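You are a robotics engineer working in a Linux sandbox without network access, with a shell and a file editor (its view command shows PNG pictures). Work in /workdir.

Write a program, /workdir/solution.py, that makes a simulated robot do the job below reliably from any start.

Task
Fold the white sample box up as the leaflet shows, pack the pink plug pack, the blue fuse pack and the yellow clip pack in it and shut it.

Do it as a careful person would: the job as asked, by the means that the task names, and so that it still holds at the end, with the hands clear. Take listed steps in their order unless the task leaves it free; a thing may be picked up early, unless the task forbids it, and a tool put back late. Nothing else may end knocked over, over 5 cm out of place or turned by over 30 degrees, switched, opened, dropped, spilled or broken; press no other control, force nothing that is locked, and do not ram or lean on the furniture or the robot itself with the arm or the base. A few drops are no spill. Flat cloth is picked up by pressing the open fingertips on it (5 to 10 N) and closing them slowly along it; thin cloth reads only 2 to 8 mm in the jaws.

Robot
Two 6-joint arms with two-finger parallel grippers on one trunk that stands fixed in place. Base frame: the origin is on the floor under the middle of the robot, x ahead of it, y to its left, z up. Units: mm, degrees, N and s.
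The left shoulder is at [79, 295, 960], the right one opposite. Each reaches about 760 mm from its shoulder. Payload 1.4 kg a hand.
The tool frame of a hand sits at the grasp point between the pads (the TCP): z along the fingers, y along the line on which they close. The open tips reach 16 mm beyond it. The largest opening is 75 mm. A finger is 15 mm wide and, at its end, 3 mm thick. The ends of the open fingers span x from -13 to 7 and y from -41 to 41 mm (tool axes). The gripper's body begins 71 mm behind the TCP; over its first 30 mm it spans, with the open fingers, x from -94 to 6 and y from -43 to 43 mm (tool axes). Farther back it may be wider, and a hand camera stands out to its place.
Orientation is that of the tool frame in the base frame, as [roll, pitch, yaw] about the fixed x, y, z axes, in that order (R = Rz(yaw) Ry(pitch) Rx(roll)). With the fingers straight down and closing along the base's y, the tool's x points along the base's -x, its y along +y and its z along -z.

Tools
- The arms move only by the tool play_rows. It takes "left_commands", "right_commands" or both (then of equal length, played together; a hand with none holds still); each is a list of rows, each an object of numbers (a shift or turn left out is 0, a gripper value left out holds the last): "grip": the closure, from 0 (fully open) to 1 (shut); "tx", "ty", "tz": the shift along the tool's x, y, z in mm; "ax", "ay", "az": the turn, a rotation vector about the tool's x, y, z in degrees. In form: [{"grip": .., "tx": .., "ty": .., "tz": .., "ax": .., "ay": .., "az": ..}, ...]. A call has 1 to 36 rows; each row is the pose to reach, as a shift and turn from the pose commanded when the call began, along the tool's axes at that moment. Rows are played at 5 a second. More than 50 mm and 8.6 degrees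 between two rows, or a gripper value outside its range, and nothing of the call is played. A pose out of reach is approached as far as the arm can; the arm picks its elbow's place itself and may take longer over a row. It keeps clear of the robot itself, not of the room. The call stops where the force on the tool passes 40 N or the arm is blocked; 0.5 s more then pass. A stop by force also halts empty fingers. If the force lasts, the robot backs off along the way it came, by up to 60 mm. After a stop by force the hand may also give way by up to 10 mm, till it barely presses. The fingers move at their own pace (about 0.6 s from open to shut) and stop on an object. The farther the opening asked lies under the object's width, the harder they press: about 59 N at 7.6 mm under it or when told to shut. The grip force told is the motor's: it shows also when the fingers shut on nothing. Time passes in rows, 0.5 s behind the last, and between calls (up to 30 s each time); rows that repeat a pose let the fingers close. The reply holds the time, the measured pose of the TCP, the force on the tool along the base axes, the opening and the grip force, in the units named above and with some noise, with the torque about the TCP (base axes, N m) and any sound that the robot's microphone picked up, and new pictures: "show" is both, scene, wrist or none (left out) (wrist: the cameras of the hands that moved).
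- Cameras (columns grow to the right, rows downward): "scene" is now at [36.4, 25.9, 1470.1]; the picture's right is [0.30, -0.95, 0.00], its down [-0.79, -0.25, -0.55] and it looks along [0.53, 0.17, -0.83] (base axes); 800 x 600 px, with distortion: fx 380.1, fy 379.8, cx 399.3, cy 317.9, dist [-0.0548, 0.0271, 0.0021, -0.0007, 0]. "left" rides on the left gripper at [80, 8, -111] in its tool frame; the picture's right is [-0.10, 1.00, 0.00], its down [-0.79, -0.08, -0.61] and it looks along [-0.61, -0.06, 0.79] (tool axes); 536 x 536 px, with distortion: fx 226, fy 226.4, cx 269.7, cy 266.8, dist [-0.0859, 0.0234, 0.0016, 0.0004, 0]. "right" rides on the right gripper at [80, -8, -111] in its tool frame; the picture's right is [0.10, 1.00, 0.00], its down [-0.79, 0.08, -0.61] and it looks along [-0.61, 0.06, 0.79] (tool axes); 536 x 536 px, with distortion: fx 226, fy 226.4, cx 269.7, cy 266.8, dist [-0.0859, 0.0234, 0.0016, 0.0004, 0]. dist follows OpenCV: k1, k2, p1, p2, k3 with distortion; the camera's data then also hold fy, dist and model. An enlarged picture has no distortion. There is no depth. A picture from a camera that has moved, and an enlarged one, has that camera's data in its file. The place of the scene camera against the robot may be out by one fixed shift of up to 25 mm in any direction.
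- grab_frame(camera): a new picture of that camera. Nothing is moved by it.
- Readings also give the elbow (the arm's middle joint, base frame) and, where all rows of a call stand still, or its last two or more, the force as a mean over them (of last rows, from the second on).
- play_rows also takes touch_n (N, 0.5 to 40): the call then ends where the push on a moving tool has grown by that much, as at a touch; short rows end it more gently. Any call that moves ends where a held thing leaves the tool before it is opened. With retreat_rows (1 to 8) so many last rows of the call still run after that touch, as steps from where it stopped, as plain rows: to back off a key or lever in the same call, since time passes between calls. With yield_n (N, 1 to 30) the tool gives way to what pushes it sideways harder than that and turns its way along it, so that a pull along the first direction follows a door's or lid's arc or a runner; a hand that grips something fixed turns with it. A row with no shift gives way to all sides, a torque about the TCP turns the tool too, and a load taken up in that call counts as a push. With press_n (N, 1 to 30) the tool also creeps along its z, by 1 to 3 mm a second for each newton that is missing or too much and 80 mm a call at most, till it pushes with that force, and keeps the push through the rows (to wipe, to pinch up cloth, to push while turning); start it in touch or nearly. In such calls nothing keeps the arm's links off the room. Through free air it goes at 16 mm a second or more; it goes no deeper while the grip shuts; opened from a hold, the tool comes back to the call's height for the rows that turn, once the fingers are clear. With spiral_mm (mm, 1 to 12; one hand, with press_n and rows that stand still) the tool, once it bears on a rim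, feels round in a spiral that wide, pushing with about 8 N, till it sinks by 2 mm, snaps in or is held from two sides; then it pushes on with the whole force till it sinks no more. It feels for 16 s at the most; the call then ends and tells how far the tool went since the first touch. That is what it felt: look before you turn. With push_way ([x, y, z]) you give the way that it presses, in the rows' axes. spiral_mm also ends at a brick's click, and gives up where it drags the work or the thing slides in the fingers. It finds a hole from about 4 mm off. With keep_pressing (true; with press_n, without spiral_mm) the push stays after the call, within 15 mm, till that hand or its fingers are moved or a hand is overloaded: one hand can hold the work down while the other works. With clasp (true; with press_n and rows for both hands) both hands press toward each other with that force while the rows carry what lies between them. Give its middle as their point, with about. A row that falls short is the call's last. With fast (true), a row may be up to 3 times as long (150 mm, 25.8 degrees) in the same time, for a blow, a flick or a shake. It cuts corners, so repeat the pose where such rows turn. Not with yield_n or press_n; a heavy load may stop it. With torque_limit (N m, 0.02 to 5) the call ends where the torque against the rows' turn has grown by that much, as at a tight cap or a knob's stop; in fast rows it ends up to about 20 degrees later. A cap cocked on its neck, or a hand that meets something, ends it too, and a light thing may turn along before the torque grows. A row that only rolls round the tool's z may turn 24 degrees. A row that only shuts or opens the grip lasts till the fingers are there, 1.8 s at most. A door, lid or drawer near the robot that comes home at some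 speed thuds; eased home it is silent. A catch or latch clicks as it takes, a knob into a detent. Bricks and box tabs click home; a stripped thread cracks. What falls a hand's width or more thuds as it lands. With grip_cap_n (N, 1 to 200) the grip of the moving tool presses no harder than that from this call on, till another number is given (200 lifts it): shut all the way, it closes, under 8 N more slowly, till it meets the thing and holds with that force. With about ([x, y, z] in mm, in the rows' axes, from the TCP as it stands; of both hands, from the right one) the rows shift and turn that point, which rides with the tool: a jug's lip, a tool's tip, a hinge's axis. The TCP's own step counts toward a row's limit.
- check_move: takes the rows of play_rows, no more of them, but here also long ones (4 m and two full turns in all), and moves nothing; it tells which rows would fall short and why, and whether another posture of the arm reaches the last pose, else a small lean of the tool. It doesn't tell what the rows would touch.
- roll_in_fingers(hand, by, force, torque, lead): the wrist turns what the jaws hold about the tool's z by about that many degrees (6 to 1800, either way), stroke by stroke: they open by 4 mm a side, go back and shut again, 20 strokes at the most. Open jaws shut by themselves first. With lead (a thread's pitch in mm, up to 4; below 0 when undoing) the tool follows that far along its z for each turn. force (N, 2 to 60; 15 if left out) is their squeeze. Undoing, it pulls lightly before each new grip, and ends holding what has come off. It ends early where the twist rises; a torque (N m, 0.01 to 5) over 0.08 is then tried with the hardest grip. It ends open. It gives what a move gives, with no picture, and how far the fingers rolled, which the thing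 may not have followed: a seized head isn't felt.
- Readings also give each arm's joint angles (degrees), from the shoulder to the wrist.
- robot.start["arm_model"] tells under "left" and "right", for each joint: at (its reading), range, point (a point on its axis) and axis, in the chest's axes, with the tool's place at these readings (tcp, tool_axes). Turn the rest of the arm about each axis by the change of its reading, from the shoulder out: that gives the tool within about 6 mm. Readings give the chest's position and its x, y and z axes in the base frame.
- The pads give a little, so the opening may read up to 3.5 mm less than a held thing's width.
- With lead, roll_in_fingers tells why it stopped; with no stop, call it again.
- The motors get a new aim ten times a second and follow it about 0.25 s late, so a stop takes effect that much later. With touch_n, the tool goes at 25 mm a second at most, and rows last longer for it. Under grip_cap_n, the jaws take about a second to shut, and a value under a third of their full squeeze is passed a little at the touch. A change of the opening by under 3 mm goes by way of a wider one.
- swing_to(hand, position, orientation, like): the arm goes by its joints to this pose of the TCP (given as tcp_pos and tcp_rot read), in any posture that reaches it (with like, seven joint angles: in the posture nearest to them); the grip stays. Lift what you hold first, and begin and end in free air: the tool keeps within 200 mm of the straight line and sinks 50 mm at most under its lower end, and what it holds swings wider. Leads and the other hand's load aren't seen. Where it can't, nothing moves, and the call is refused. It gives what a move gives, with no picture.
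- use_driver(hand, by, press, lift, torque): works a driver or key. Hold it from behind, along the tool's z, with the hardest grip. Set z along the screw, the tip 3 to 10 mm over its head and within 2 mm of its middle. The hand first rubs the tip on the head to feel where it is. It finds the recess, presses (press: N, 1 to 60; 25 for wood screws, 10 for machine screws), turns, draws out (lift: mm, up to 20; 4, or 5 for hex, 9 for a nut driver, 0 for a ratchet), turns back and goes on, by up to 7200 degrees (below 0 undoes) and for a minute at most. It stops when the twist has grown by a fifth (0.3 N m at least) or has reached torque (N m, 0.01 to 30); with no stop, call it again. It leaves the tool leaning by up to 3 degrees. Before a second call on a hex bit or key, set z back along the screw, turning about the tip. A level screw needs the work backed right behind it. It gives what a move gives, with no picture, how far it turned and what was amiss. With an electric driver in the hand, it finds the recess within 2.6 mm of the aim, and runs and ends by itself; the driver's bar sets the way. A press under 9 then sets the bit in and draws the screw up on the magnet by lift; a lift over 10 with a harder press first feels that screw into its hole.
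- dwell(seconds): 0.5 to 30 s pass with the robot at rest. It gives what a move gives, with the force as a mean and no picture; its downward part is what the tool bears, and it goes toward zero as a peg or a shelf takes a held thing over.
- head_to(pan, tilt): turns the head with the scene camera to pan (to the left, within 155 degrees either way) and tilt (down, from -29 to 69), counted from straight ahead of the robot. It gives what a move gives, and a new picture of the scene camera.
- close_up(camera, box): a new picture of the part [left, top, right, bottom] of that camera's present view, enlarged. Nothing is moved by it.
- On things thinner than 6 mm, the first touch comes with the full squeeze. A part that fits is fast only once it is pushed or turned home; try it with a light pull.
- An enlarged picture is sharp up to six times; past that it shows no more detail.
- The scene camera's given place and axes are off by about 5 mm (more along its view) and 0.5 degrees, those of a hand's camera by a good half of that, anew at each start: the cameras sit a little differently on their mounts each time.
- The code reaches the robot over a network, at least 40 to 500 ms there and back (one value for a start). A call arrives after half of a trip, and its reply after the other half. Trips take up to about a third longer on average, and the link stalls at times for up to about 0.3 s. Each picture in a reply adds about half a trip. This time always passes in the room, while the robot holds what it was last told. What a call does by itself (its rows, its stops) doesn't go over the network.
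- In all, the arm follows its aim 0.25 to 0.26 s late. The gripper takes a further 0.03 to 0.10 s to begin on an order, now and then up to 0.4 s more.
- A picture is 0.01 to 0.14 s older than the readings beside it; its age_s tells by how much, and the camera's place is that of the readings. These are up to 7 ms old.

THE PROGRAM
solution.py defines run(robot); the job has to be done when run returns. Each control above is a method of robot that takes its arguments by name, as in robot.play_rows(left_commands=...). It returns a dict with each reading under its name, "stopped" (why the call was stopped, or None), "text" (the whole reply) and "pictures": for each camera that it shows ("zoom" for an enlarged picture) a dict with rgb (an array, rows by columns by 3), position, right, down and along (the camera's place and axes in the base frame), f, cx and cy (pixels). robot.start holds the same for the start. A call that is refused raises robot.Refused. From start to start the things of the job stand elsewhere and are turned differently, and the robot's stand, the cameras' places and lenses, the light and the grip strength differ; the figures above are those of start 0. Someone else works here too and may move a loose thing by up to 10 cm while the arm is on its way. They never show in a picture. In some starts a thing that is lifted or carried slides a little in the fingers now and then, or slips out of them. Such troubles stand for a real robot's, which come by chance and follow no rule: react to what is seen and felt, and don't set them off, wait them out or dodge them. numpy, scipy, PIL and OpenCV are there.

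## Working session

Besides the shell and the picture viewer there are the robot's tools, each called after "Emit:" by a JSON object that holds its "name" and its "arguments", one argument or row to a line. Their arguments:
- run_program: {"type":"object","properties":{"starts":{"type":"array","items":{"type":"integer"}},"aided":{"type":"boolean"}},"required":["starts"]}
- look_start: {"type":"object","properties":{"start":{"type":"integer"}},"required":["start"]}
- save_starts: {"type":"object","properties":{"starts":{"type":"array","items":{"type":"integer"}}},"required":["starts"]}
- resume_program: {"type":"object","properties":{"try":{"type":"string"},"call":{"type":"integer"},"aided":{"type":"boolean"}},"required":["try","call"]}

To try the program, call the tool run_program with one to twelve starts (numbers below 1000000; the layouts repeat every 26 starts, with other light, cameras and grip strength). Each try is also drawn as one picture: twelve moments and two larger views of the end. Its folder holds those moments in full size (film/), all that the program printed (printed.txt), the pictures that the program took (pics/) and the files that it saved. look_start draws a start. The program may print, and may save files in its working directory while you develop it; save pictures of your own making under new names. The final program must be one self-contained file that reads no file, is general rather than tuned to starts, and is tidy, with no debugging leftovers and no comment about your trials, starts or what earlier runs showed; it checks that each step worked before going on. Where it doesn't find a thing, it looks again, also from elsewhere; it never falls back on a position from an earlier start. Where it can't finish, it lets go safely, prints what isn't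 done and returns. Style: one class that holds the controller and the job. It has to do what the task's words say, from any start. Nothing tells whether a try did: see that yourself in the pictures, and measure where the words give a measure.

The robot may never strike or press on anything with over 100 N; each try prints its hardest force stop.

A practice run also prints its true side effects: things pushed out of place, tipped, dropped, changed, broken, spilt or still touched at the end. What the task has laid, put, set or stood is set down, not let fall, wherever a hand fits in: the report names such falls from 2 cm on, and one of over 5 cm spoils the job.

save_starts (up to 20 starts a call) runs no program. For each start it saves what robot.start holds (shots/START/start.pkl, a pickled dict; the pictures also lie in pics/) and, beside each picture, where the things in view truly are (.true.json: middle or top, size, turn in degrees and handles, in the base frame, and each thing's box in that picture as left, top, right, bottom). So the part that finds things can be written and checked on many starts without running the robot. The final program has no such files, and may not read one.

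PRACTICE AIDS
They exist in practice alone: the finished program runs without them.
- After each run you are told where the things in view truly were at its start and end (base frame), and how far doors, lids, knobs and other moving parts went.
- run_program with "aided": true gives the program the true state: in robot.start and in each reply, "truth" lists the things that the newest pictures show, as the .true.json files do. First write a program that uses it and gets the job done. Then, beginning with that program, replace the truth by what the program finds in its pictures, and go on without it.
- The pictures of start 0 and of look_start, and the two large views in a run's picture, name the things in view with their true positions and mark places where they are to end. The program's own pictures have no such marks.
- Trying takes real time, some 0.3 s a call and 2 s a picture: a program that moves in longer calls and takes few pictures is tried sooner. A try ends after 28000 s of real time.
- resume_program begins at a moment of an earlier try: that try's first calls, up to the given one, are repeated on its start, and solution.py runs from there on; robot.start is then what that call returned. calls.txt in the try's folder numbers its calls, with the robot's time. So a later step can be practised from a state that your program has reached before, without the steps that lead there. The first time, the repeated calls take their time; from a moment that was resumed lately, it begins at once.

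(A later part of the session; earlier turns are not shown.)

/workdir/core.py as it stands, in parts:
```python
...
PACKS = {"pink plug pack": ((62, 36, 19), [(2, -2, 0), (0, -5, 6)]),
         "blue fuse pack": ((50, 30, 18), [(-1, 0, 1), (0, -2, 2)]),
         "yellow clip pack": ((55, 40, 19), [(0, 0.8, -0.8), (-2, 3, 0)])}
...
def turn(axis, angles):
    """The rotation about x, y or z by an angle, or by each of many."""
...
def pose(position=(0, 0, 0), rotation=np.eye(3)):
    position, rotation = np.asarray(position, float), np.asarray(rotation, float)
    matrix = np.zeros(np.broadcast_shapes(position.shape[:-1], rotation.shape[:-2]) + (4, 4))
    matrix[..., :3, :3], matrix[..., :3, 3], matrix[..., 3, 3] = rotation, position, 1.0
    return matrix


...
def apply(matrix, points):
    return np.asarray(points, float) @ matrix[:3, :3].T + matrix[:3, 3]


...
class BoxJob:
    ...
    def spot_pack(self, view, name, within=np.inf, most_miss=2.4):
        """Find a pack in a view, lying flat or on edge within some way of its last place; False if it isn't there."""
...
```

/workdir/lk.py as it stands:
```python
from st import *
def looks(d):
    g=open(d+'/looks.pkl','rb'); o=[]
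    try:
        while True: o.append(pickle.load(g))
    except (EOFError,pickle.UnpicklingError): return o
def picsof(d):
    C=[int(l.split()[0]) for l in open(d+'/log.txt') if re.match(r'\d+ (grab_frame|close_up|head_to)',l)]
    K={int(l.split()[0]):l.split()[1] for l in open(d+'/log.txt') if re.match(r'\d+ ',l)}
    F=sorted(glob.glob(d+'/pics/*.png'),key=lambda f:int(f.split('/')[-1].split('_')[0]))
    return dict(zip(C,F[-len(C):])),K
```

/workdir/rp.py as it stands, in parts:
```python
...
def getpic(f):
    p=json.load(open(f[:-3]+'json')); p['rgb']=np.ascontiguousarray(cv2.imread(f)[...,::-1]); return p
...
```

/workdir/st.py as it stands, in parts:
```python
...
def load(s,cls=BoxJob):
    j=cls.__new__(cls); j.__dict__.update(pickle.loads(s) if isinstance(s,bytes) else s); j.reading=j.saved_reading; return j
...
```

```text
truly, parts that move: white sample box left front ear turns from 90 (shut) to 0 (open) degrees: -0 at the start, -0.1 to 146.2 on the way, 89.5 at the end; white sample box left side turns from 90 (shut) to 0 (open) degrees: -0 at the start, -0 to 132.6 on the way, 89.4 at the end; white sample box front wall turns from 90 (shut) to 0 (open) degrees: -0 at the start, -0.3 to 90.7 on the way, 89.3 at the end; white sample box left back ear turns from 90 (shut) to 0 (open) degrees: 0 at the start, 0 to 158.8 on the way, 89.3 at the end; white sample box wall top turns from 90 (shut) to 0 (open) degrees: -0 at the start, -0.1 to 98.2 on the way, 87.7 at the end; white sample box inner wall turns from 90 (shut) to 0 (open) degrees: 0 at the start, 0 to 101.3 on the way, 91.4 at the end; white sample box back wall turns from 90 (shut) to 0 (open) degrees: -0 at the start, -0.2 to 90.7 on the way, 87 at the end; white sample box left lid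 wing turns from 90 (shut) to 0 (open) degrees: 0 at the start, 0 to 158 on the way, 93.3 at the end
Broke an attempt off: the left hand was stopped
Broke an attempt off: something was in the right hand's way
The box is folded, packed and shut.

start 165: the program ran to its end; ended at 1669 s after 665 calls; force stops 1, the hardest at 40 N; side effects: none; picture: runs/081_start165/film.png
truly, at the start (base frame, mm): white sample box middle [549.0, 150.0, 751.0], turned 26.0 degrees; pink plug pack middle [502.0, -50.0, 759.0], turned -83.0 degrees; white sample box inside top [548.0, 151.0, 753.0], turned 26.0 degrees; blue fuse pack middle [547.0, -133.0, 759.0], turned -83.0 degrees; yellow clip pack middle [610.0, -67.0, 759.0], turned -86.0 degrees; white sample box left back ear middle [429.0, 184.0, 751.0], turned to 0.0 degrees (shut 90.0, open 0.0); white sample box left lid wing middle [403.0, 261.0, 751.0], turned to 0.0 degrees (shut 90.0, open 0.0); white sample box left side middle [465.0, 109.0, 751.0], turned to -0.0 degrees (shut 90.0, open 0.0); orange pilot light middle [490.0, -440.0, 789.0], turned -90.0 degrees; white sample box back wall middle [513.0, 225.0, 751.0], turned to -0.0 degrees (shut 90.0, open 0.0); white sample box lid middle [478.0, 295.0, 751.0], turned to -0.0 degrees (shut 90.0, open 0.0); white sample box left front ear middle [502.0, 33.0, 751.0], turned to -0.0 degrees (shut 90.0, open 0.0); white sample box lid flap middle [446.0, 361.0, 751.0], turned to 0.0 degrees (shut 90.0, open 0.0); red trial plug middle [505.0, -280.0, 794.0], turned -90.0 degrees; white sample box front wall middle [585.0, 75.0, 751.0], turned to -0.0 degrees (shut 90.0, open 0.0); white sample box wall top middle [596.0, 53.0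, 751.0], turned to -0.0 degrees (shut 90.0, open 0.0)
truly, at the end (base frame, mm): white sample box middle [483.0, 109.0, 751.0], turned 11.0 degrees; pink plug pack middle [464.0, 72.0, 762.0], turned -169.0 degrees; white sample box inside top [483.0, 111.0, 753.0], turned 11.0 degrees; blue fuse pack middle [458.0, 126.0, 762.0], turned 11.0 degrees; yellow clip pack middle [518.0, 121.0, 762.0], turned -80.0 degrees; orange pilot light middle [490.0, -440.0, 789.0], turned -90.0 degrees; white sample box left back ear middle [425.0, 157.0, 773.0], turned to 89.2 degrees (shut 90.0, open 0.0); white sample box back wall middle [471.0, 171.0, 773.0], turned to 86.5 degrees (shut 90.0, open 0.0); red trial plug middle [505.0, -280.0, 794.0], turned -90.0 degrees; white sample box right back ear middle [518.0, 176.0, 773.0], turned to 89.2 degrees (shut 90.0, open 0.0); white sample box left lid wing middle [419.0, 100.0, 785.0], turned to 98.1 degrees (shut 90.0, open 0.0); white sample box lid middle [481.0, 117.0, 801.0], turned to 87.2 degrees (shut 90.0, open 0.0); white sample box left side middle [412.0, 95.0, 773.0], turned to 88.6 degrees (shut 90.0, open 0.0); blue trial plug middle [505.0, -215.0, 794.0], turned -90.0 degrees; pin fit test work board middle [560.0, -440.0, 765.0], turned -90.0 degrees; white sample box right side middle [554.0, 123.0, 773.0], turned to 88.7 degrees (shut 90.0, open 0.0)
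truly, parts that move: white sample box left back ear turns from 90 (shut) to 0 (open) degrees: 0 at the start, 0 to 161.1 on the way, 89.2 at the end; white sample box left lid wing turns from 90 (shut) to 0 (open) degrees: 0 at the start, 0 to 165.2 on the way, 98.1 at the end; white sample box left side turns from 90 (shut) to 0 (open) degrees: -0 at the start, -0 to 131.3 on the way, 88.6 at the end; white sample box back wall turns from 90 (shut) to 0 (open) degrees: -0 at the start, -0.3 to 90.7 on the way, 86.5 at the end; white sample box lid turns from 90 (shut) to 0 (open) degrees: -0 at the start, -0.2 to 87.6 on the way, 87.2 at the end; white sample box left front ear turns from 90 (shut) to 0 (open) degrees: -0 at the start, -0.1 to 151.3 on the way, 89.5 at the end; white sample box lid flap turns from 90 (shut) to 0 (open) degrees: 0 at the start, 0 to 109.6 on the way, 90.3 at the end; white sample box front wall turns from 90 (shut) to 0 (open) degrees: -0 at the start, -0.1 to 90.6 on the way, 89.3 at the end
Broke an attempt off: the right hand was stopped
Broke an attempt off: the left hand was stopped
Broke an attempt off: the right hand was stopped
Stopped: the lid would not stay shut. Not done: shutting the box.
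```

```bash
cd /workdir; for s in 48 165; do echo == $s; n=$(grep -n 'carry pink' runs/081_start$s/log.txt | head -1 | cut -d: -f1); tail -n +$n runs/081_start$s/log.txt | grep 'LOOK\|ASTRAY\|pack \|carry\|tuck\|slide' | cut -c1-150; done; echo == 47;  grep 'LOOK\|ASTRAY\|pack \|carry\|tuck\|slide' runs/081_start47/log.txt | tail -16 | cut -c1-150
```

```text
== 48
#   carry pink plug pack right 36 lean 9 [   0. -125.    0.]
# 397   pack pink 20 False
# 397   ASTRAY Astray the pink plug pack is not where it was
# 399 LOOK t1199/1510/215 0.68  [-30.8   0.2   5.8]  
# 400   pack pink  (array([  35.4, -297.7,   12. ]), array([62, 36, 19]))
# 400   pack blue  (array([ 107.8, -206.2,  -95.4]), array([50, 30, 18]))
# 400   pack yell  (array([ 179. , -192.9,  -78.9]), array([55, 40, 19]))
#   carry pink plug pack right 36 lean 9 [   0. -125.    0.]
# 402   pack pink 20 False
# 415 LOOK t1253/1604/244 0.68  [-30.8   0.2   5.8]  
# 416   pack pink  (array([   2.4, -125.8,   -0. ]), array([62, 36, 19]))
# 416   pack blue  (array([ 107.5, -206.3,  -95.5]), array([50, 30, 18]))
# 416   pack yell  (array([ 179.1, -193. ,  -78.8]), array([55, 40, 19]))
#   carry pink plug pack left 62 lean 7 [ 25. -24. 180.]
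# 418   pack pink 20 (array([   3.9, -124.9,   -0.4]), array([62, 36, 19]))
# 436 LOOK t1292/1650/247 0.68  [-30.9   0.1   5.8]  
# 437   pack pink  (array([ 26.3, -31. , 179.2]), array([62, 36, 19]))
# 437   pack blue  (array([ 107.4, -206.2,  -95.4]), array([50, 30, 18]))
# 437   pack yell  (array([ 179. , -193. ,  -79.1]), array([55, 40, 19]))
#   carry pink plug pack left 62 lean 7 [ 25. -24. 180.]
# 439   pack pink 20 (array([ 26.9, -33.7, 178.4]), array([62, 36, 19]))
# 457 LOOK t1330/1691/250 0.69  [-30.8   0.    5.7]  
# 458   pack pink  (array([ 27.2, -28.5, 179.3]), array([62, 36, 19]))
# 458   pack blue  (array([ 107.9, -206.1,  -95.3]), array([50, 30, 18]))
# 458   pack yell  (array([ 179.2, -192.7,  -78.9]), array([55, 40, 19]))
# 459   pack blue  (array([ 107.9, -206. ,  -95.4]), array([50, 30, 18]))
# 459   pack yell  (array([ 179.1, -192.6,  -79. ]), array([55, 40, 19]))
#   carry blue fuse pack left 30 lean 42 [26. 23.  0.]
# 461   pack blue 20 False
# 461   ASTRAY Astray the blue fuse pack is not where it was
# 463 LOOK t1343/1708/253 0.68  [-30.8   0.    5.7]  
# 464   pack blue  (array([ 107.9, -206. ,  -95.4]), array([50, 30, 18]))
# 464   pack yell  (array([ 179.1, -192.6,  -79. ]), array([55, 40, 19]))
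#   carry blue fuse pack left 30 lean 42 [26. 23.  0.]
# 466   pack blue 20 False
# 482 LOOK t1378/1743/256 0.68  [-30.8   0.    5.7]  
# 483   pack blue  (array([29.6, 22.2,  0.9]), array([50, 30, 18]))
# 483   pack yell  (array([ 179. , -192.8,  -78.7]), array([55, 40, 19]))
# 484   pack yell  (array([ 179.1, -192.6,  -78.8]), array([55, 40, 19]))
#   carry yellow clip pack right 55 lean 25 [-35.   9. -90.]
# 486   pack yell 20 (array([ 178.6, -191.5,  -79.5]), array([55, 40, 19]))
# 499 LOOK t1410/1786/260 0.66  [-30.8   0.    5.7]  
# 500   pack yell  (array([-35.7,   8.4, -89.3]), array([55, 40, 19]))
# 501   pack pink  (array([ 27.5, -28.6, 179.2]), array([62, 36, 19]))
# 502   pack blue  (array([29.5, 22.1,  0.9]), array([50, 30, 18]))
# 503   pack yell  (array([-35.6,   8.5, -89.3]), array([55, 40, 19]))
# 507 LOOK t1424/1805/263 0.67  [-30.8   0.    5.7]  
# 539 LOOK t1482/1887/272 0.55 0.46 0.25 c0.47 [-27.6  -2.4   5.4] back=42 lid=0 
#   tuck play 0.4
# 614 LOOK t1590/2017/281 0.51 0.56 0.42 c0.46 [-25.9  -1.7   5.8] back=87 lid=97 
== 165
#   carry pink plug pack left 62 lean 19 [-25. -24.   0.]
# 430   pack pink 20 (array([ -56.2, -168.6,  105.5]), array([62, 36, 19]))
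# 445 LOOK t1256/1633/220 0.78  [-79.5  -7.8 -16.6]  
# 446   pack pink  (array([-25.7, -28.5,   1.8]), array([62, 36, 19]))
# 446   pack blue  (array([  23.9, -246. ,   87.2]), array([50, 30, 18]))
# 446   pack yell  (array([  97.3, -192. ,   84.8]), array([55, 40, 19]))
# 447   pack blue  (array([  23.8, -246. ,   87.3]), array([50, 30, 18]))
# 447   pack yell  (array([  97. , -192. ,   84.8]), array([55, 40, 19]))
#   carry blue fuse pack right 30 lean 31 [-26.  23. 180.]
# 450   pack blue 20 (array([  21.3, -246.8,   88.4]), array([50, 30, 18]))
# 459   ASTRAY Astray the right hand was stopped
# 463 LOOK t1287/1666/223 0.78  [-79.5  -7.8 -16.6]  
# 464   pack blue  (array([  17.8, -215.3,   99.1]), array([50, 30, 18]))
# 464   pack yell  (array([  97.2, -191.8,   84.6]), array([55, 40, 19]))
#   carry blue fuse pack right 30 lean 31 [-26.  23. 180.]
# 466   pack blue 20 (array([  15.7, -216.2,   99.6]), array([50, 30, 18]))
# 484 LOOK t1322/1708/226 0.74  [-79.7  -7.7 -16.6]  
# 485   pack blue  (array([-21. ,  24.2, 179.8]), array([50, 30, 18]))
# 485   pack yell  (array([  97.4, -191.7,   84.9]), array([55, 40, 19]))
# 486   pack yell  (array([  97.2, -191.7,   84.8]), array([55, 40, 19]))
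#   carry yellow clip pack right 55 lean 42 [35.  9. 90.]
# 488   pack yell 20 (array([  98.2, -193.4,   84.4]), array([55, 40, 19]))
# 505 LOOK t1355/1745/230 0.74  [-79.7  -7.7 -16.6]  
# 506   pack yell  (array([36.3,  9.2, 90. ]), array([55, 40, 19]))
# 507   pack pink  (array([-25.9, -28.6,   2. ]), array([62, 36, 19]))
# 508   pack blue  (array([-20.7,  24.1, 179.9]), array([50, 30, 18]))
# 509   pack yell  (array([36.4,  9.2, 89.7]), array([55, 40, 19]))
# 542 LOOK t1413/1834/236 0.72 0.3 c0.43 [-78.2  -9.  -17. ] back=42 lid=0 
#   tuck play 1.1
# 613 LOOK t1512/1963/247 0.59 0.63 0.65 c0.44 [-81.1  -8.1 -14.4] back=88 lid=86 
# 623 LOOK t1542/2001/257 0.61 0.61 0.6 c0.39 [-82.3  -7.5 -14.4] back=88 lid=87 
# 634 LOOK t1572/2050/267 0.59 0.58 0.64 c0.32 [-83.5  -7.2 -14.4] back=87 lid=88 
# 644 LOOK t1602/2086/278 0.53 0.55 0.67 c0.39 [-83.   -7.1 -14.4] back=88 lid=87 
# 654 LOOK t1632/2129/289 0.53 0.54 0.65 c0.39 [-82.7  -6.9 -14.4] back=88 lid=87 
# 665 LOOK t1663/2169/302 0.53 0.54 0.67 c0.39 [-82.1  -6.8 -14.5] back=88 lid=87 
== 47
# 455   pack yell 20 (array([  16.7, -191.9,   62.3]), array([55, 40, 19]))
# 473 LOOK t1245/1522/171 0.7  [-5.9  2.9  0.8]  
# 474   pack yell  (array([-34. ,   9. ,  88.7]), array([55, 40, 19]))
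# 475   pack pink  (array([ 24.2, -28.9,  -2. ]), array([62, 36, 19]))
# 476   pack blue  (array([26.3, 22. , -1.1]), array([50, 30, 18]))
# 477   pack yell  (array([-34. ,   9. ,  88.7]), array([55, 40, 19]))
# 481 LOOK t1256/1543/174 0.7  [-5.9  2.9  0.8]  
# 515 LOOK t1314/1626/184 0.59 0.53 0.36 c0.37 [-5.6 -0.7 -0.3] back=44 lid=1 
# 523 LOOK t1336/1647/188 0.6 0.65  [-6.  -0.1  0. ]  
#   tuck play 3.4
# 598 LOOK t1442/1782/194 0.65 0.76 0.7 c0.28 [-7.2  0.1  0.4] back=88 lid=86 
# 610 LOOK t1468/1831/217 0.62 0.72 0.88 c0.31 [-6.   0.2  0.6] back=90 lid=84 
# 623 LOOK t1511/1889/236 0.62 0.72 0.86 c0.32 [-5.7  0.2  0.6] back=90 lid=84 
# 633 LOOK t1547/1940/257 0.63 0.72 0.87 c0.33 [-5.5  0.2  0.6] back=89 lid=85 
# 644 LOOK t1586/2006/277 0.62 0.72 0.89 c0.33 [-5.2  0.4  0.5] back=90 lid=84 
# 654 LOOK t1624/2044/285 0.61 0.71 0.82 c0.32 [-4.9  0.4  0.4] back=88 lid=86 
```

```bash
cd /workdir; cat > /tmp/e.py <<'E'
from lk import *
rows=[]
for s in (47,48,165):
    d=f'runs/081_start{s}'; L=looks(d); P,K=picsof(d)
    k=[i for i,l in enumerate(L) if 'lid' in l['panels']][0]
    rows.append(np.hstack([cv2.resize(cv2.imread(P[L[i]['views'][0][1][0]]),(480,360)) for i in (k-1,k,k+1,-1)]))
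cv2.imwrite('/tmp/s.png',np.vstack(rows))
E
PYTHONPATH=$PYTHONPATH:. python3 /tmp/e.py
```

```text
(no output)
```

View /tmp/s.png

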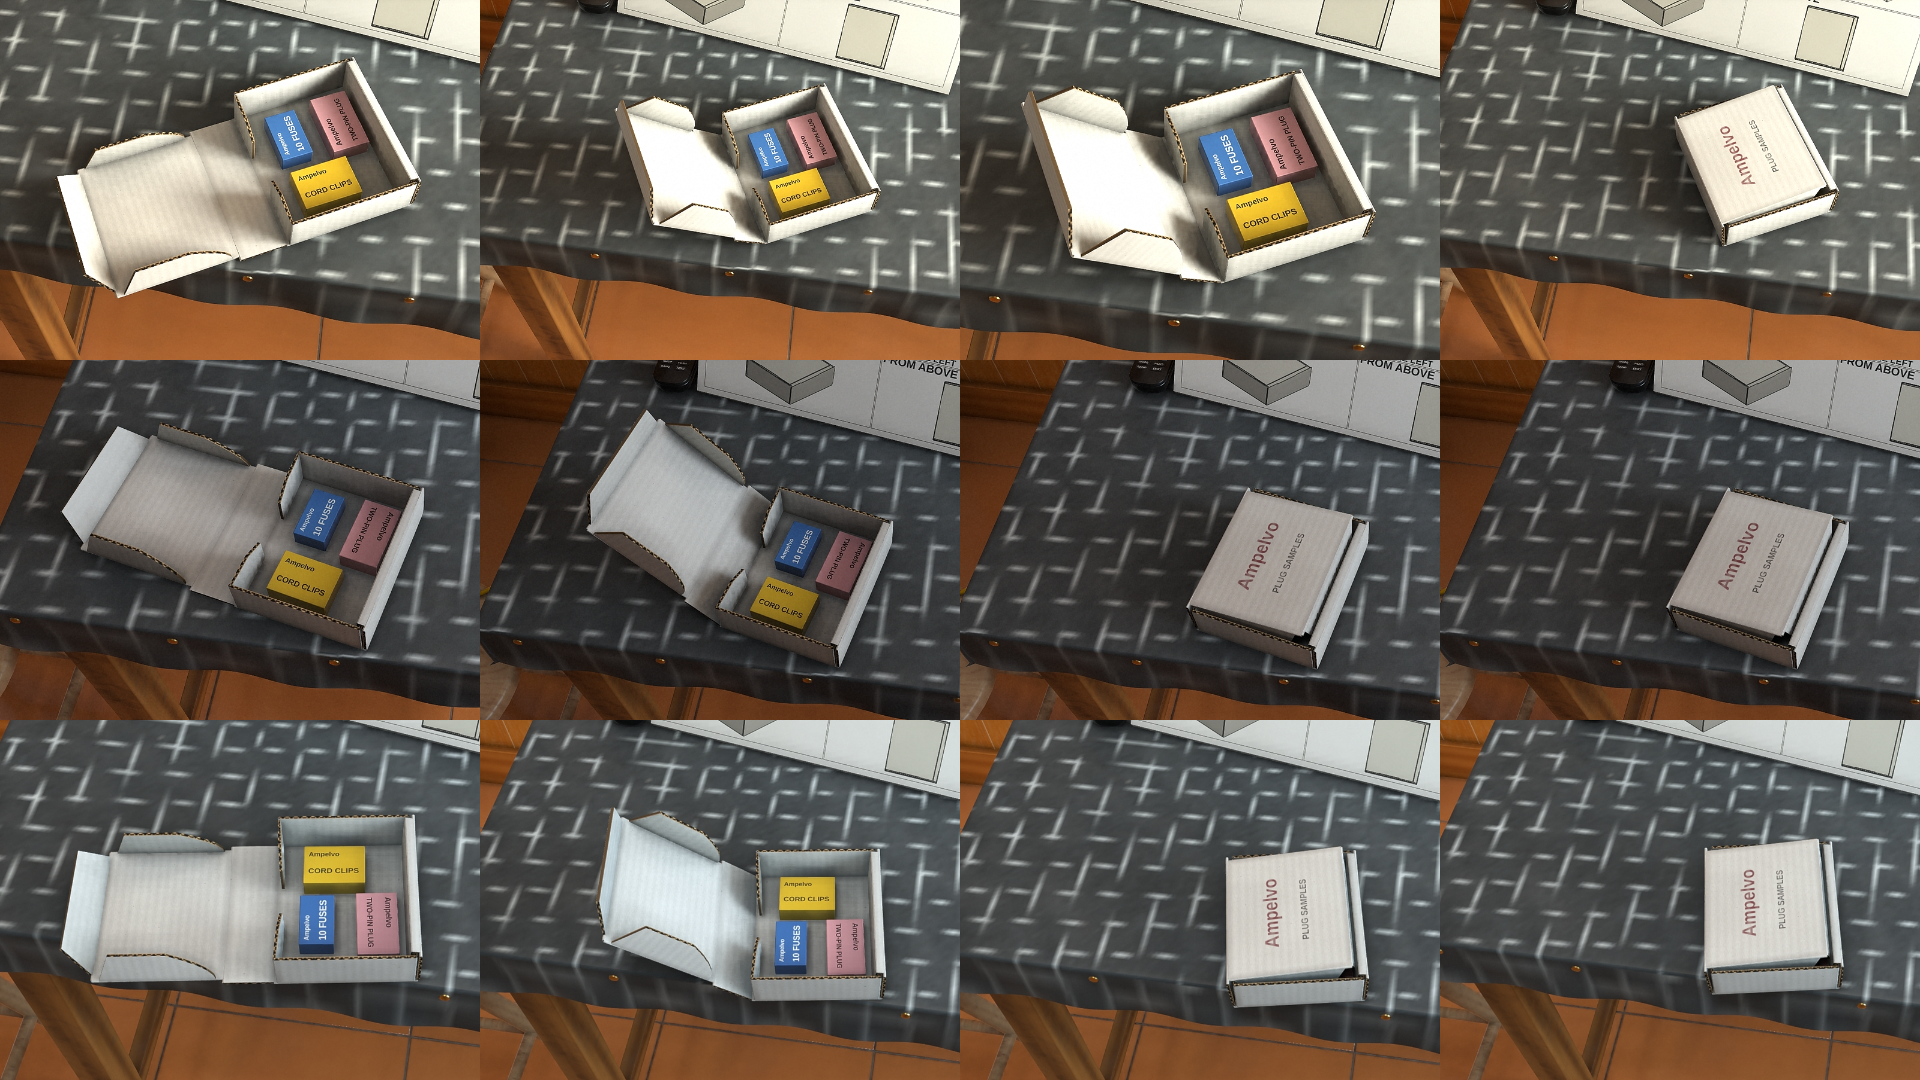

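```bash
cd /workdir; cat > /tmp/e.py <<'E'
from lk import *
from rp import *
T={25:((436,131,14),(406,150),(417,100),(474,130)),50:((425,148,4),(451,123),(448,172),(388,154)),39:((430,34,8),(399,54),(408,2),(466,27)),40:((438,142,17),(456,175),(470,124),(409,116)),41:((437,116,13),(456,148),(468,98),(408,92)),42:((380,139,-21),(413,150),(396,105),(342,138)),43:((424,130,-1),(399,102),(399,149),(461,138)),48:((410,121,-12),(429,84),(442,134),(375,132)),156:((414,147,1),(391,175),(386,124),(448,136)),165:((483,109,11),(464,72),(458,126),(518,121))}
for s,(b,*ps) in T.items():
    d=f'runs/081_start{s}'; L=looks(d); P,K=picsof(d)
    k=[i for i,l in enumerate(L) if 'lid' in l['panels']][0]; j=load(L[k]['state']); B=pose([b[0],b[1],0],turn('z',b[2]))
    m=[(inv(j.box)@j.packs[n][0])[:2,3] for n in PACKS]
    c,(call,cam,sh,sc)=L[k]['views'][0]; j.box=j.box@sh; j.angle=L[k]['got']; v=getpic(P[call]),cam
    ok=[j.spot_pack(v,n) for n in PACKS]
    print(s,*['%s %s%s T%s |'%(a,(inv(j.box)@j.packs[n][0])[:2,3]-a,'' if o else '?',apply(inv(B),[*p,0])[:2]-a) for a,n,p,o in zip(m,PACKS,ps,ok)])
E
PYTHONPATH=$PYTHONPATH:. python3 /tmp/e.py; grep '^#' runs/081_start48/log.txt | awk '$2>=417 && $2<=457' | cut -c1-100; grep 'LOOK\|ASTRAY\|slide\|follow\|off\|way\|press' runs/081_start49/log.txt | tail -62 | cut -c1-130
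```

```text
25 [-25.4  23.9] [1.3 0.4] T[0.9 1.8] | [-26.2 -25. ] [1.  0.2] T[ 0.3 -0.5] | [35.4 -9.7] [1.1 0.5] T[ 1.2 -0.5] |
50 [ 25.3 -24.2] [ 2.6 -0.4] T[-1.1 -2.6] | [25.9 23.7] [ 1.6 -0.4] T[-1.3 -1.4] | [-34.8   8.1] [ 2.3 -0.4] T[-1.7  0.5] |
39 [-27.2  25.1] [ 0.3 -0.1] T[-0.7 -0.9] | [-26.  -25.9] [ 0.4 -1.2] T[-0.3 -2.7] | [35.3 -8. ] [ 0.1 -0.2] T[-0.6 -4. ] |
40 [25.6 26.4] [ 0.5 -0.2] T[ 1.2 -0.1] | [ 25.2 -22.2] [ 0.3 -0.1] T[ 0.1 -4.4] | [-35.9 -14.8] [ 0.9 -1. ] T[ 0.6 -1.6] |
41 [23.9 24. ] [1.  0.1] T[1.8 2.9] | [ 24.7 -23.9] [ 1.2 -0.2] T[ 1.4 -0.6] | [-34.  -14.2] [ 0.7 -0.3] T[ 0.3 -2.7] |
42 [26.7 23.2] [ 0.5 -0.1] T[ 0.2 -1.1] | [ 27.  -22.8] [-0.2 -0.4] T[ 0.1 -3.2] | [-35.8 -11.9] [ 0.4 -0.6] T[ 0.7 -2.6] |
43 [-24.9 -24.6] [ 0.4 -0.8] T[ 0.4 -3.8] | [-25.9  21. ] [-0.1 -1.5] T[ 0.6 -2.4] | [36.  11.7] [ 0.5 -1.3] T[ 0.9 -3.1] |
48 [ 27.5 -28.6] [ 0.4 -0.3] T[-1.2 -3.7] | [29.5 22.1] [ 0.4 -0.7] T[-0.9 -2.8] | [-35.6   8.5] [ 0.9 -0.3] T[-0.9 -5. ] |
156 [-21.5  28. ] [ 0.6 -0.2] T[-1.1  0.4] | [-27.  -19.7] [ 0.1 -0. ] T[-1.4 -2.8] | [35.1 -9.8] [ 0.4 -0.2] T[-1.3 -1.8] |
165 [-25.9 -28.6] [ 0.1 -0.3] T[ 0.2 -4.1] | [-20.7  24.1] [ 0.  -0.3] T[-0.6 -2.6] | [36.4  9.2] [ 0.7 -0.2] T[ 0.3 -4. ] |
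# 417     l [   8.4 -125.6   61.1] F [ 1. -2.  0.] w75  
# 418   pack pink 20 (array([   3.9, -124.9,   -0.4]), array([62, 36, 19]))
# 419     l [   7.  -123.8   31.2] F [ 0. -1.  1.] w75  
# 420     l [   3.  -122.5    7.7] F [1. 0. 1.] w75  
# 421     l [   2.7 -121.9    6.3] F [-0.  0.  1.] w62  
# 423     l [ 25.7 -24.1  63.4] F [ 1. -0. -2.] w62  
# 424   glance 0.57 [ 3.3 -7.9 -0.9]
# 425     l [ 25.9 -22.7  66.8] F [-2.  1. -1.] w62  
# 426     l [ 25.8 -26.6  64.5] F [-1.  1.  0.] w62  
# 427     l [ 25.  -27.5  32.5] F [1. 0. 1.] w62  
# 428     l [ 23.8 -25.7  30.7] F [-2. -0. -0.] w62  
# 429     l [ 25.1 -25.4  31.2] F [-0. -1. -0.] w62  
# 430     l [ 25.6 -25.7  31.8] F [-2.  0. -1.] w62  
# 431     l [ 25.4 -26.3  33.1] F [ 0. -0.  0.] w62  
# 432     l [ 25.5 -26.2   8.9] F [-1. -1.  5.] w62  
# 433     l [ 25.4 -26.7   9.4] F [ 0. -0.  2.] w62  
# 434     l [ 23.9 -26.2  62.3] F [-0. -0. -1.] w68  
# 436 LOOK t1292/1650/247 0.68  [-30.9   0.1   5.8]  
# 437   pack pink  (array([ 26.3, -31. , 179.2]), array([62, 36, 19]))
# 437   pack blue  (array([ 107.4, -206.2,  -95.4]), array([50, 30, 18]))
# 437   pack yell  (array([ 179. , -193. ,  -79.1]), array([55, 40, 19]))
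# 438     l [ 19.8 -32.   63.4] F [ 0. -1.  0.] w75  
# 439   pack pink 20 (array([ 26.9, -33.7, 178.4]), array([62, 36, 19]))
# 440     l [ 26.7 -34.7  32.9] F [-0.  1.  1.] w75  
# 441     l [ 25.1 -34.2  32.4] F [-1.  0. -0.] w75  
# 442     l [ 23.  -34.7  30.8] F [ 0.  0. -0.] w75  
# 443     l [ 22.6 -35.   31.6] F [-0.  1. -0.] w75  
# 444     l [ 23.8 -34.9  32.4] F [-1. -0. -1.] w75  
# 445     l [ 25.9 -36.2  35.4] F [ 1. -1. -1.] w75  
# 446     l [ 27.7 -36.3  10.7] F [-0. -1.  2.] w75  
# 447     l [ 27.5 -36.5   9.5] F [-0.  0.  0.] w61  
# 448     l [ 24.8 -25.4  65.3] F [ 1. -0.  0.] w61  
# 449   glance 0.56 [ 3.8 -7.9 -1.2]
# 450     l [ 26.6 -24.9  67.5] F [-1. -1.  0.] w61  
# 451     l [ 26.  -26.2  67.4] F [-1.  1.  0.] w61  
# 452     l [ 24.7 -26.   32.5] F [-0. -0.  1.] w61  
# 453     l [ 25.9 -25.9   9.3] F [-1.  1.  5.] w61  
# 454     l [ 26.1 -25.3   9.5] F [-2.  1.  1.] w61  
# 455     l [ 26.4 -25.3  64.6] F [ 2. -0. -1.] w69  
# 457 LOOK t1330/1691/250 0.69  [-30.8   0.    5.7]  
# 24 LOOK t58/67/8 0.89  [-0.5  0.   0. ]  
# 41 LOOK t100/109/12 0.89  [-0.5  0.   0. ]  
# 49 LOOK t121/136/16 0.88 0.85 c0.60 [-0.3  0.   0. ] NS=22 
# 57 LOOK t143/160/19 0.85 0.88 c0.59 [-0.3  0.   0. ] NS=64 
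# 67 LOOK t185/203/22 0.88 0.86 c0.39 [-0.3  0.   0. ] NS=79 
# 75 LOOK t208/234/26 0.85 0.85 c0.56 [-0.5  0.  -0.1] FS=19 
# 87 LOOK t236/270/30 0.84 0.83 c0.55 [-19.7   1.8  -1.7] FS=35 
# 101 LOOK t275/312/34 0.8 0.83 c0.57 [-20.3   1.8  -1.8] FS=78 
# 113 LOOK t326/375/40 0.85 0.85 c0.55 [-20.3   1.8  -1.8] FS=68 FBE=93 
# 125 LOOK t375/433/46 0.9 0.84 c0.55 [-20.    1.8  -1.7] NS=69 NBE=93 
# 138 LOOK t424/488/52 0.79 0.78 c0.49 [-20.    1.8  -1.7] FS=69 FFE=87 
# 152 LOOK t470/539/59 0.87 0.83 c0.49 [-20.    1.8  -1.7] NS=70 NFE=86 
#   press 1
# 160 LOOK t498/570/63 0.84 0.72 c0.44 [-19.5   2.1  -1.7] FS=80 
#   press 1
# 168 LOOK t525/601/66 0.86 0.85 c0.45 [-21.5   2.4  -1.4] NS=79 
# 172   ASTRAY Astray the left hand was stopped
# 176 LOOK t546/634/71 0.86 0.7 c0.52 [-20.5   4.2  -1.2] rim=6 
#   way front ('right', 'front', 1) 32
#   follow right [101   0 -45   0   0   2]
#   off [1.  2.9 1.4]
#   follow right [ 64.   63.4 -35.    0.    0.    0. ]
# 197   ASTRAY Astray something was in the right hand's way
# 202 LOOK t592/690/78 0.85 0.73 c0.52 [-20.4   5.2  -0.8] front=22 rim=9 
#   way front ('right', 'front', 1) 32
#   follow right [101   0 -45   0   0   2]
#   off [0.9 1.1 1.3]
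#   follow right [ 64.   63.3 -35.    0.    0.    0. ]
#   off [ 0.6  0.2 -2.3]
# 227 LOOK t641/745/84 0.83 0.72 c0.48 [-20.7   5.2  -0.8] front=43 rim=11 
#   way front ('right', 'front', 1) 32
#   press 2
#   follow right [  1.5  57.1 -24.   24.    2.5   0.5]
#   off [-3.9  0.4  2.1]
#   follow right [ -2.1  57.7 -22.   24.    3.7   1.4]
#   follow right [ -4.2  56.8 -22.   24.    4.8   2.8]
#   follow right [ -5.8  55.8 -22.   24.    5.6   4.3]
#   follow right [ -7.1  54.7 -22.   24.    6.1   5.9]
#   follow right [ -8.6  53.3 -22.   24.    6.2   7.8]
#   follow right [-10.   51.3 -22.   24.    5.6  10.1]
#   follow right [-12.1  45.4 -22.   24.    2.2  11.3]
# 242   ASTRAY Astray the arms were stopped
# 249 LOOK t690/804/90 0.78 0.72 c0.31 [-19.4  11.4   0.6] front=55 rim=30 
#   way front ('right', 'front', 1) 32
#   press 2
#   follow right [-18.3  41.3 -14.   22.    3.5   6. ]
#   off [-4.4 -0.2  2.7]
#   follow right [-16.5   6.    0.   20.    1.    4. ]
# 276   ASTRAY Astray something was in the right hand's way
# 283 LOOK t789/939/121 0.49 0.53 0.59 c0.43 [-20.1  13.5   1.7] front=51 rim=36 
#   way front ('right', 'front', 1) 32
#   press 2
#   follow right [-18.3  41.3 -14.   22.    3.5   6. ]
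#   off [-4.7 -0.2  3.8]
#   follow right [-16.5   6.    0.   20.    1.    4. ]
# 307   ASTRAY Astray something was in the right hand's way
# 314 LOOK t903/1097/151 0.54 0.55 0.6 c0.39 [-20.5  15.5   3.1] front=53 rim=48 
#   way front ('right', 'front', 1) 32
#   press 2
#   follow right [-18.3  41.3 -14.   22.    3.5   6. ]
#   off [-2.7 -1.6 -1.3]
# 330   ASTRAY Astray the left hand was stopped
```

```bash
cd /workdir; cat src/50_front.py src/30_hold.py
```

```text
    # ---------------------------------------------------------------- working across a crease

    def straddling(self, way, rows):
        """Poses and aims of a hand that closes across a crease.

        A row holds the place of the inner fingertip (outward, up), the inward roll, the opening, and the push
        (inward, down).
        """
        hand, crease, flip, tilt = way
        out, up, roll, opening, inward, down = np.array([row[:6] for row in rows], float).T
        upright, zero = turn("x", tilt) @ turn("z", 90 * flip) @ DOWN, 0 * roll
        inner = np.c_[zero + np.clip(-40 * upright[2, 0], -6, 7), flip * opening / 2, zero + TIP]
        tools = crease[..., None, :, :] @ placed(np.c_[out, zero, up], turn("y", -roll) @ upright, inner)
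        return tools, self.pushing(hand, tools, np.c_[-inward, zero, -down] @ inv(crease[..., :3, :3]), inner)

    def straddle_room(self, way, rows):
        tools, aims = self.straddling(way, rows)
        return np.minimum(self.reach_room(way[0], tools) - 3, self.reach_room(way[0], aims)).min(-1)

    def straddle_way(self, step, post):
        """A hand, its crease and its way round, with the tilt that suits a step best."""
        (hand, panel, flip), rows = post, STRADDLES[step][0][post]

        def merit(way):
            bulk = self.bulk(hand, self.straddling(way, rows)[0], 30)
            return min(self.straddle_room(way, rows), self.world_gap(bulk).min() + 10, 15) - 0.25 * abs(way[3] - 8 * flip)

        return max(((hand, self.crease_frame(panel), flip, tilt) for tilt in range(-32, 33, 4)), key=merit)

    def follow(self, way, rows, **options):
        """Go through rows under light loads, and make up for what the soft arm falls short by.

        Each row also tells how near the hand has to come, and how many seconds it stays. Returns how far the hand
        is off the last row: outward, along the crease and up.
        """
        hand, extra, hold = way[0], np.zeros(3), inv(self.box) @ self.aim(other(way[0]))
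        for tool, aim, (_, _, _, opening, _, down, near, stay) in zip(*self.straddling(way, rows), rows):
            extra = extra * (near < LOOSELY or down > 0)
            for _ in range(4):
                done = self.move(hand, [pose(extra) @ aim], 12.0, opening, int(5 * stay), **options)
                miss = apply(tool, (0, 0, TIP)) - self.tip(hand)
                if not done:
                    hold = self.press_anew(other(hand), hold)
                    continue
                extra = np.clip(extra + np.clip(0.6 * miss, -5, 5) * (1, 1, near < LOOSELY), -16, 16)
                if norm(miss) < near:
                    break
            off = -miss @ way[1][:3, :3]
            if norm(off * (1, 0.5, 1)) > near + 12:
                raise Astray("something was in the %s hand's way" % hand)
        return off

    def press_anew(self, hand, aim):
        """Let the holding hand press again after a stop, and return its aim.

        Card that slides between the fingers stops both arms, and so does a holding hand that is too far from its aim.
        """
        for _ in range(4):
            if hand + " hand): the arm was blocked" in self.reading["stopped"]:
                aim = aim @ from_step(0.12 * to_step(inv(self.box @ aim) @ self.where(hand)))
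            elif "left the tool" not in self.reading["stopped"]:
                break
            if self.move(hand, [aim], 12.0):
                return aim
        raise Astray("the arms were stopped")

    def begin(self, way, rows, go, **options):
        """Go to the first of some rows, and follow the others."""
        go(way[0], self.straddling(way, rows)[0][0], rows[0][3])
        self.follow(way, rows[1:], **options)

    # ---------------------------------------------------------------- the front wall

    def hold_floor(self, way, rows, go):
        """Press the box's floor down with the left hand, clear of some rows of the right one."""
        stroke = 0, "right", *self.straddling(way, rows), [row[3] for row in rows]
        self.hold_for([stroke], [(0, 15), (0, 25), (0, 35)], 16, [{}], go)

    def lift_front(self):
        """Get under the front wall's bent end and raise the wall; it sinks back about halfway."""
        self.make_room("front")
        way = self.straddle_way("front", AT_FRONT)
        self.hold_floor(way, WEDGE, self.approach)
        self.begin(way, FEEL_TABLE, self.travel)
        level = np.clip(self.tip("right") - apply(self.straddling(way, FEEL_TABLE)[0][-1], (0, 0, TIP)), -2, 6)[2]
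        self.follow(way, [(out, up + level, *rest) for out, up, *rest in WEDGE])
        self.angle["front"] = 46

    def push_over(self, way):
        """Turn the standing wall's end over, pushing a little harder whenever it does not give.

        The push keeps square to the lever from the rim's crease, as a steeper one would slide off; on a short lever it is
        flatter, so that the fingertip slides up. On too long a lever, the inner crease would bend instead.
        """
        pivot, force, last = apply(self.straddling(way, [AT_RIM])[0][0], (0, 0, TIP)), 4.0, 0.0
        for _ in range(16):
            out, _, up = (self.tip("right") - pivot) @ way[1][:3, :3]
            lean, short = np.arctan2(-out, up), RIM_LEVER - np.hypot(out, up)
            if short > 7.5 or (short < -8.5 and lean < np.radians(50)):
                break
            if lean > np.radians(70 if force == RIM_PUSH else 84):
                self.rim_turned = True
                return self.follow(way, KEEP_OVER)
            force, last = min(force + 1.5 * (lean < last + 0.2), RIM_PUSH), lean
            slope = np.clip(lean + 0.04 - 0.06 * max(short, 0), 0.22, np.arccos(2.2 / force))
            self.follow(way, [np.add(AT_RIM, (-RIM_LEVER * np.sin(lean), RIM_LEVER * np.cos(lean), 0, 0,
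                                              force * np.cos(slope), force * np.sin(slope), 0, 0))])
        self.rim_drop -= np.clip(short, -3, 3)
        raise Astray("the front wall's end would not turn over")

    def roll_front(self):
        """Roll the front wall's end over the ears and down into the box, till its tabs click into their slots.

        The ears of sagging sides stand too high for the rim, so the left hand first keeps the sides upright. Upright
        sides pinch the inner wall, so it then goes over to the floor.
        """
        self.make_room("front")
        way, caught, clicks = self.straddle_way("front", AT_FRONT), self.front_caught(), self.clicks
        if caught:
            self.hold_floor(way, ASTRIDE, self.approach)
            self.begin(way, ASTRIDE, self.travel, grip_cap_n=40)
        else:
            drop = self.rim_drop + np.interp(self.bent("rim"), (18, 28), (0, 3))
            over, down = [(out, up - drop, *rest) for out, up, *rest in STAND_WALL], TUCK
            if self.rim_turned or self.bent("rim") > 52:
                over, down = FORK, FORK_DOWN
            self.press_ears(["far back ear", "near back ear"], 16)
            self.begin(way, over, self.travel, grip_cap_n=40)
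            if down is TUCK:
                self.push_over(way)
            self.angle.update({"near side": 88, "far side": 88, "near front ear": 90, "far front ear": 90}, front=90, rim=90)
            self.hold_floor(way, down, self.travel)
            self.follow(way, down)
        self.follow(way, SQUEEZE)
        self.follow(way, PULL_DOWN, grip_cap_n=13)
        self.follow(way, LEAVE_WALL, grip_cap_n=40)
        if caught or self.clicks > clicks:
            self.follow(way, PRESS_RIM)
        self.presses_home += caught

    def front_caught(self):
        """Whether the front wall stands, as it does only with its tabs in the slots."""
        return self.angle["front"] > 76 and self.bent("rim") > 80

    def front_locked(self):
        """Whether the wall stands, and its tabs were heard to click or else were pressed home twice more."""
        return self.front_caught() and max(self.clicks, self.presses_home) >= 2

    def fold_front(self):
        self.bend("rim", 80, 1, 11, "front")
        self.repeat(self.lift_front, ["rim", "front"], lambda: self.angle["front"] > 35, 5, "the box's front wall would not rise")
        self.repeat(self.roll_front, ["rim", "front"], self.front_locked, 10, "the box's front wall would not lock")
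        self.angle.update(front=90, rim=90)
    # ---------------------------------------------------------------- holding the box down

    @staticmethod
    def merged(*bulks):
        """One set of balls out of several, each of which may hold many poses."""
        return (np.vstack([c.reshape(-1, 3) for c, _ in bulks]),
                np.concatenate([np.broadcast_to(r, c.shape[:-1]).ravel() for c, r in bulks]))

    def raised(self, angles=None):
        """The panels that do not lie flat."""
        return [n for n in PANELS if self.panel_pose(n, angles)[2, 2] < 0.99]

    def plan_hold(self, hand, spots, force, work, stages):
        """The best pose in which shut fingers press on one of some spots, and how much room it has.

        It keeps clear of the balls that the working hand sweeps, and of the panels at each of some stages.
        """
        spot, way, lean, spin = (a.ravel() for a in np.meshgrid(
            range(len(spots)), np.arange(0, 360, 15), np.arange(10, 59, 8), np.arange(0, 360, 30)))
        rotations = turn("z", way) @ turn("y", lean) @ turn("z", spin) @ DOWN
        corners = np.c_[np.clip(-40 * rotations[:, 2, :2], (-6, -2.7), (7, 2.7)), np.full(len(spot), TIP)]
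        tools = placed(np.array([[*s, CARD] for s in spots])[spot], rotations, corners)
        aims = self.pushing(hand, tools, [0, 0, -force])
        room = np.minimum(self.reach_room(hand, tools), self.reach_room(hand, aims) + 12)
        cost = 0.12 * lean + 1.0 * spot + self.whims(len(spot))
        best = (-np.inf, -np.inf, None)
        for k in np.argsort(cost - np.minimum(room, 25)):
            if min(room[k], 25) - cost[k] <= best[0]:
                break
            bulk = self.bulk(hand, tools[k], 0)
            least = min(25, room[k], self.world_gap(bulk) + 5, self.gap(bulk, work) - 12)
            if least - cost[k] > best[0]:
                least = min(least, self.gap(self.bulk(hand, aims[k], 0), work) - 10,
                            *(self.card_gap(bulk, self.raised(s), s) + 15 for s in stages if self.raised(s)))
            if least - cost[k] > best[0]:
                best = (least - cost[k], least, tools[k])
        return best[1:]

    def hold_for(self, strokes, spots, force, stages, go):
        """Choose one of some strokes, and press the box down with the other hand, clear of it.

        A stroke is its merit, its hand, and that hand's poses, aims and openings.
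        """
        best, tried = (-np.inf, None, None), []
        for stroke in strokes:
            merit, hand, tools, aims, openings = stroke[:5]
            if merit <= best[0] or len(tried) == 8:
                break
            if any(h == hand and norm(to_step(inv(t) @ tools[0])[3:]) < 35 for h, t in tried):
                continue
            tried.append((hand, tools[0]))
            some = np.linspace(0, len(tools) - 1, 5).round().astype(int)
            work = self.merged(*[self.bulk(hand, np.array([tools[k], aims[k], pose([0, 0, 45]) @ tools[k]]), openings[k])
                                 for k in some])
            room, hold = self.plan_hold(other(hand), spots, force, work, stages)
            if room > 5 and merit + min(room - 18, 0) > best[0]:
                best = (merit + min(room - 18, 0), stroke[1:], hold)
        _, stroke, hold = best
        if stroke is None:
            raise Astray("there is no room for both hands at the box")
        holder = other(stroke[0])
        go(holder, pose([0, 0, 14]) @ hold, 0)
        self.move(holder, [pose([0, 0, -4]) @ hold, self.pushing(holder, hold, [0, 0, -force])], 10.0)
        self.holder = holder
        return stroke

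    def let_up(self, hand):
        """Take the load off the holding hand and lift it a little."""
        tool, self.holder = inv(self.box) @ self.where(hand), None
        self.move(hand, [tool, pose([0, 0, 18]) @ tool], 14.0)
```

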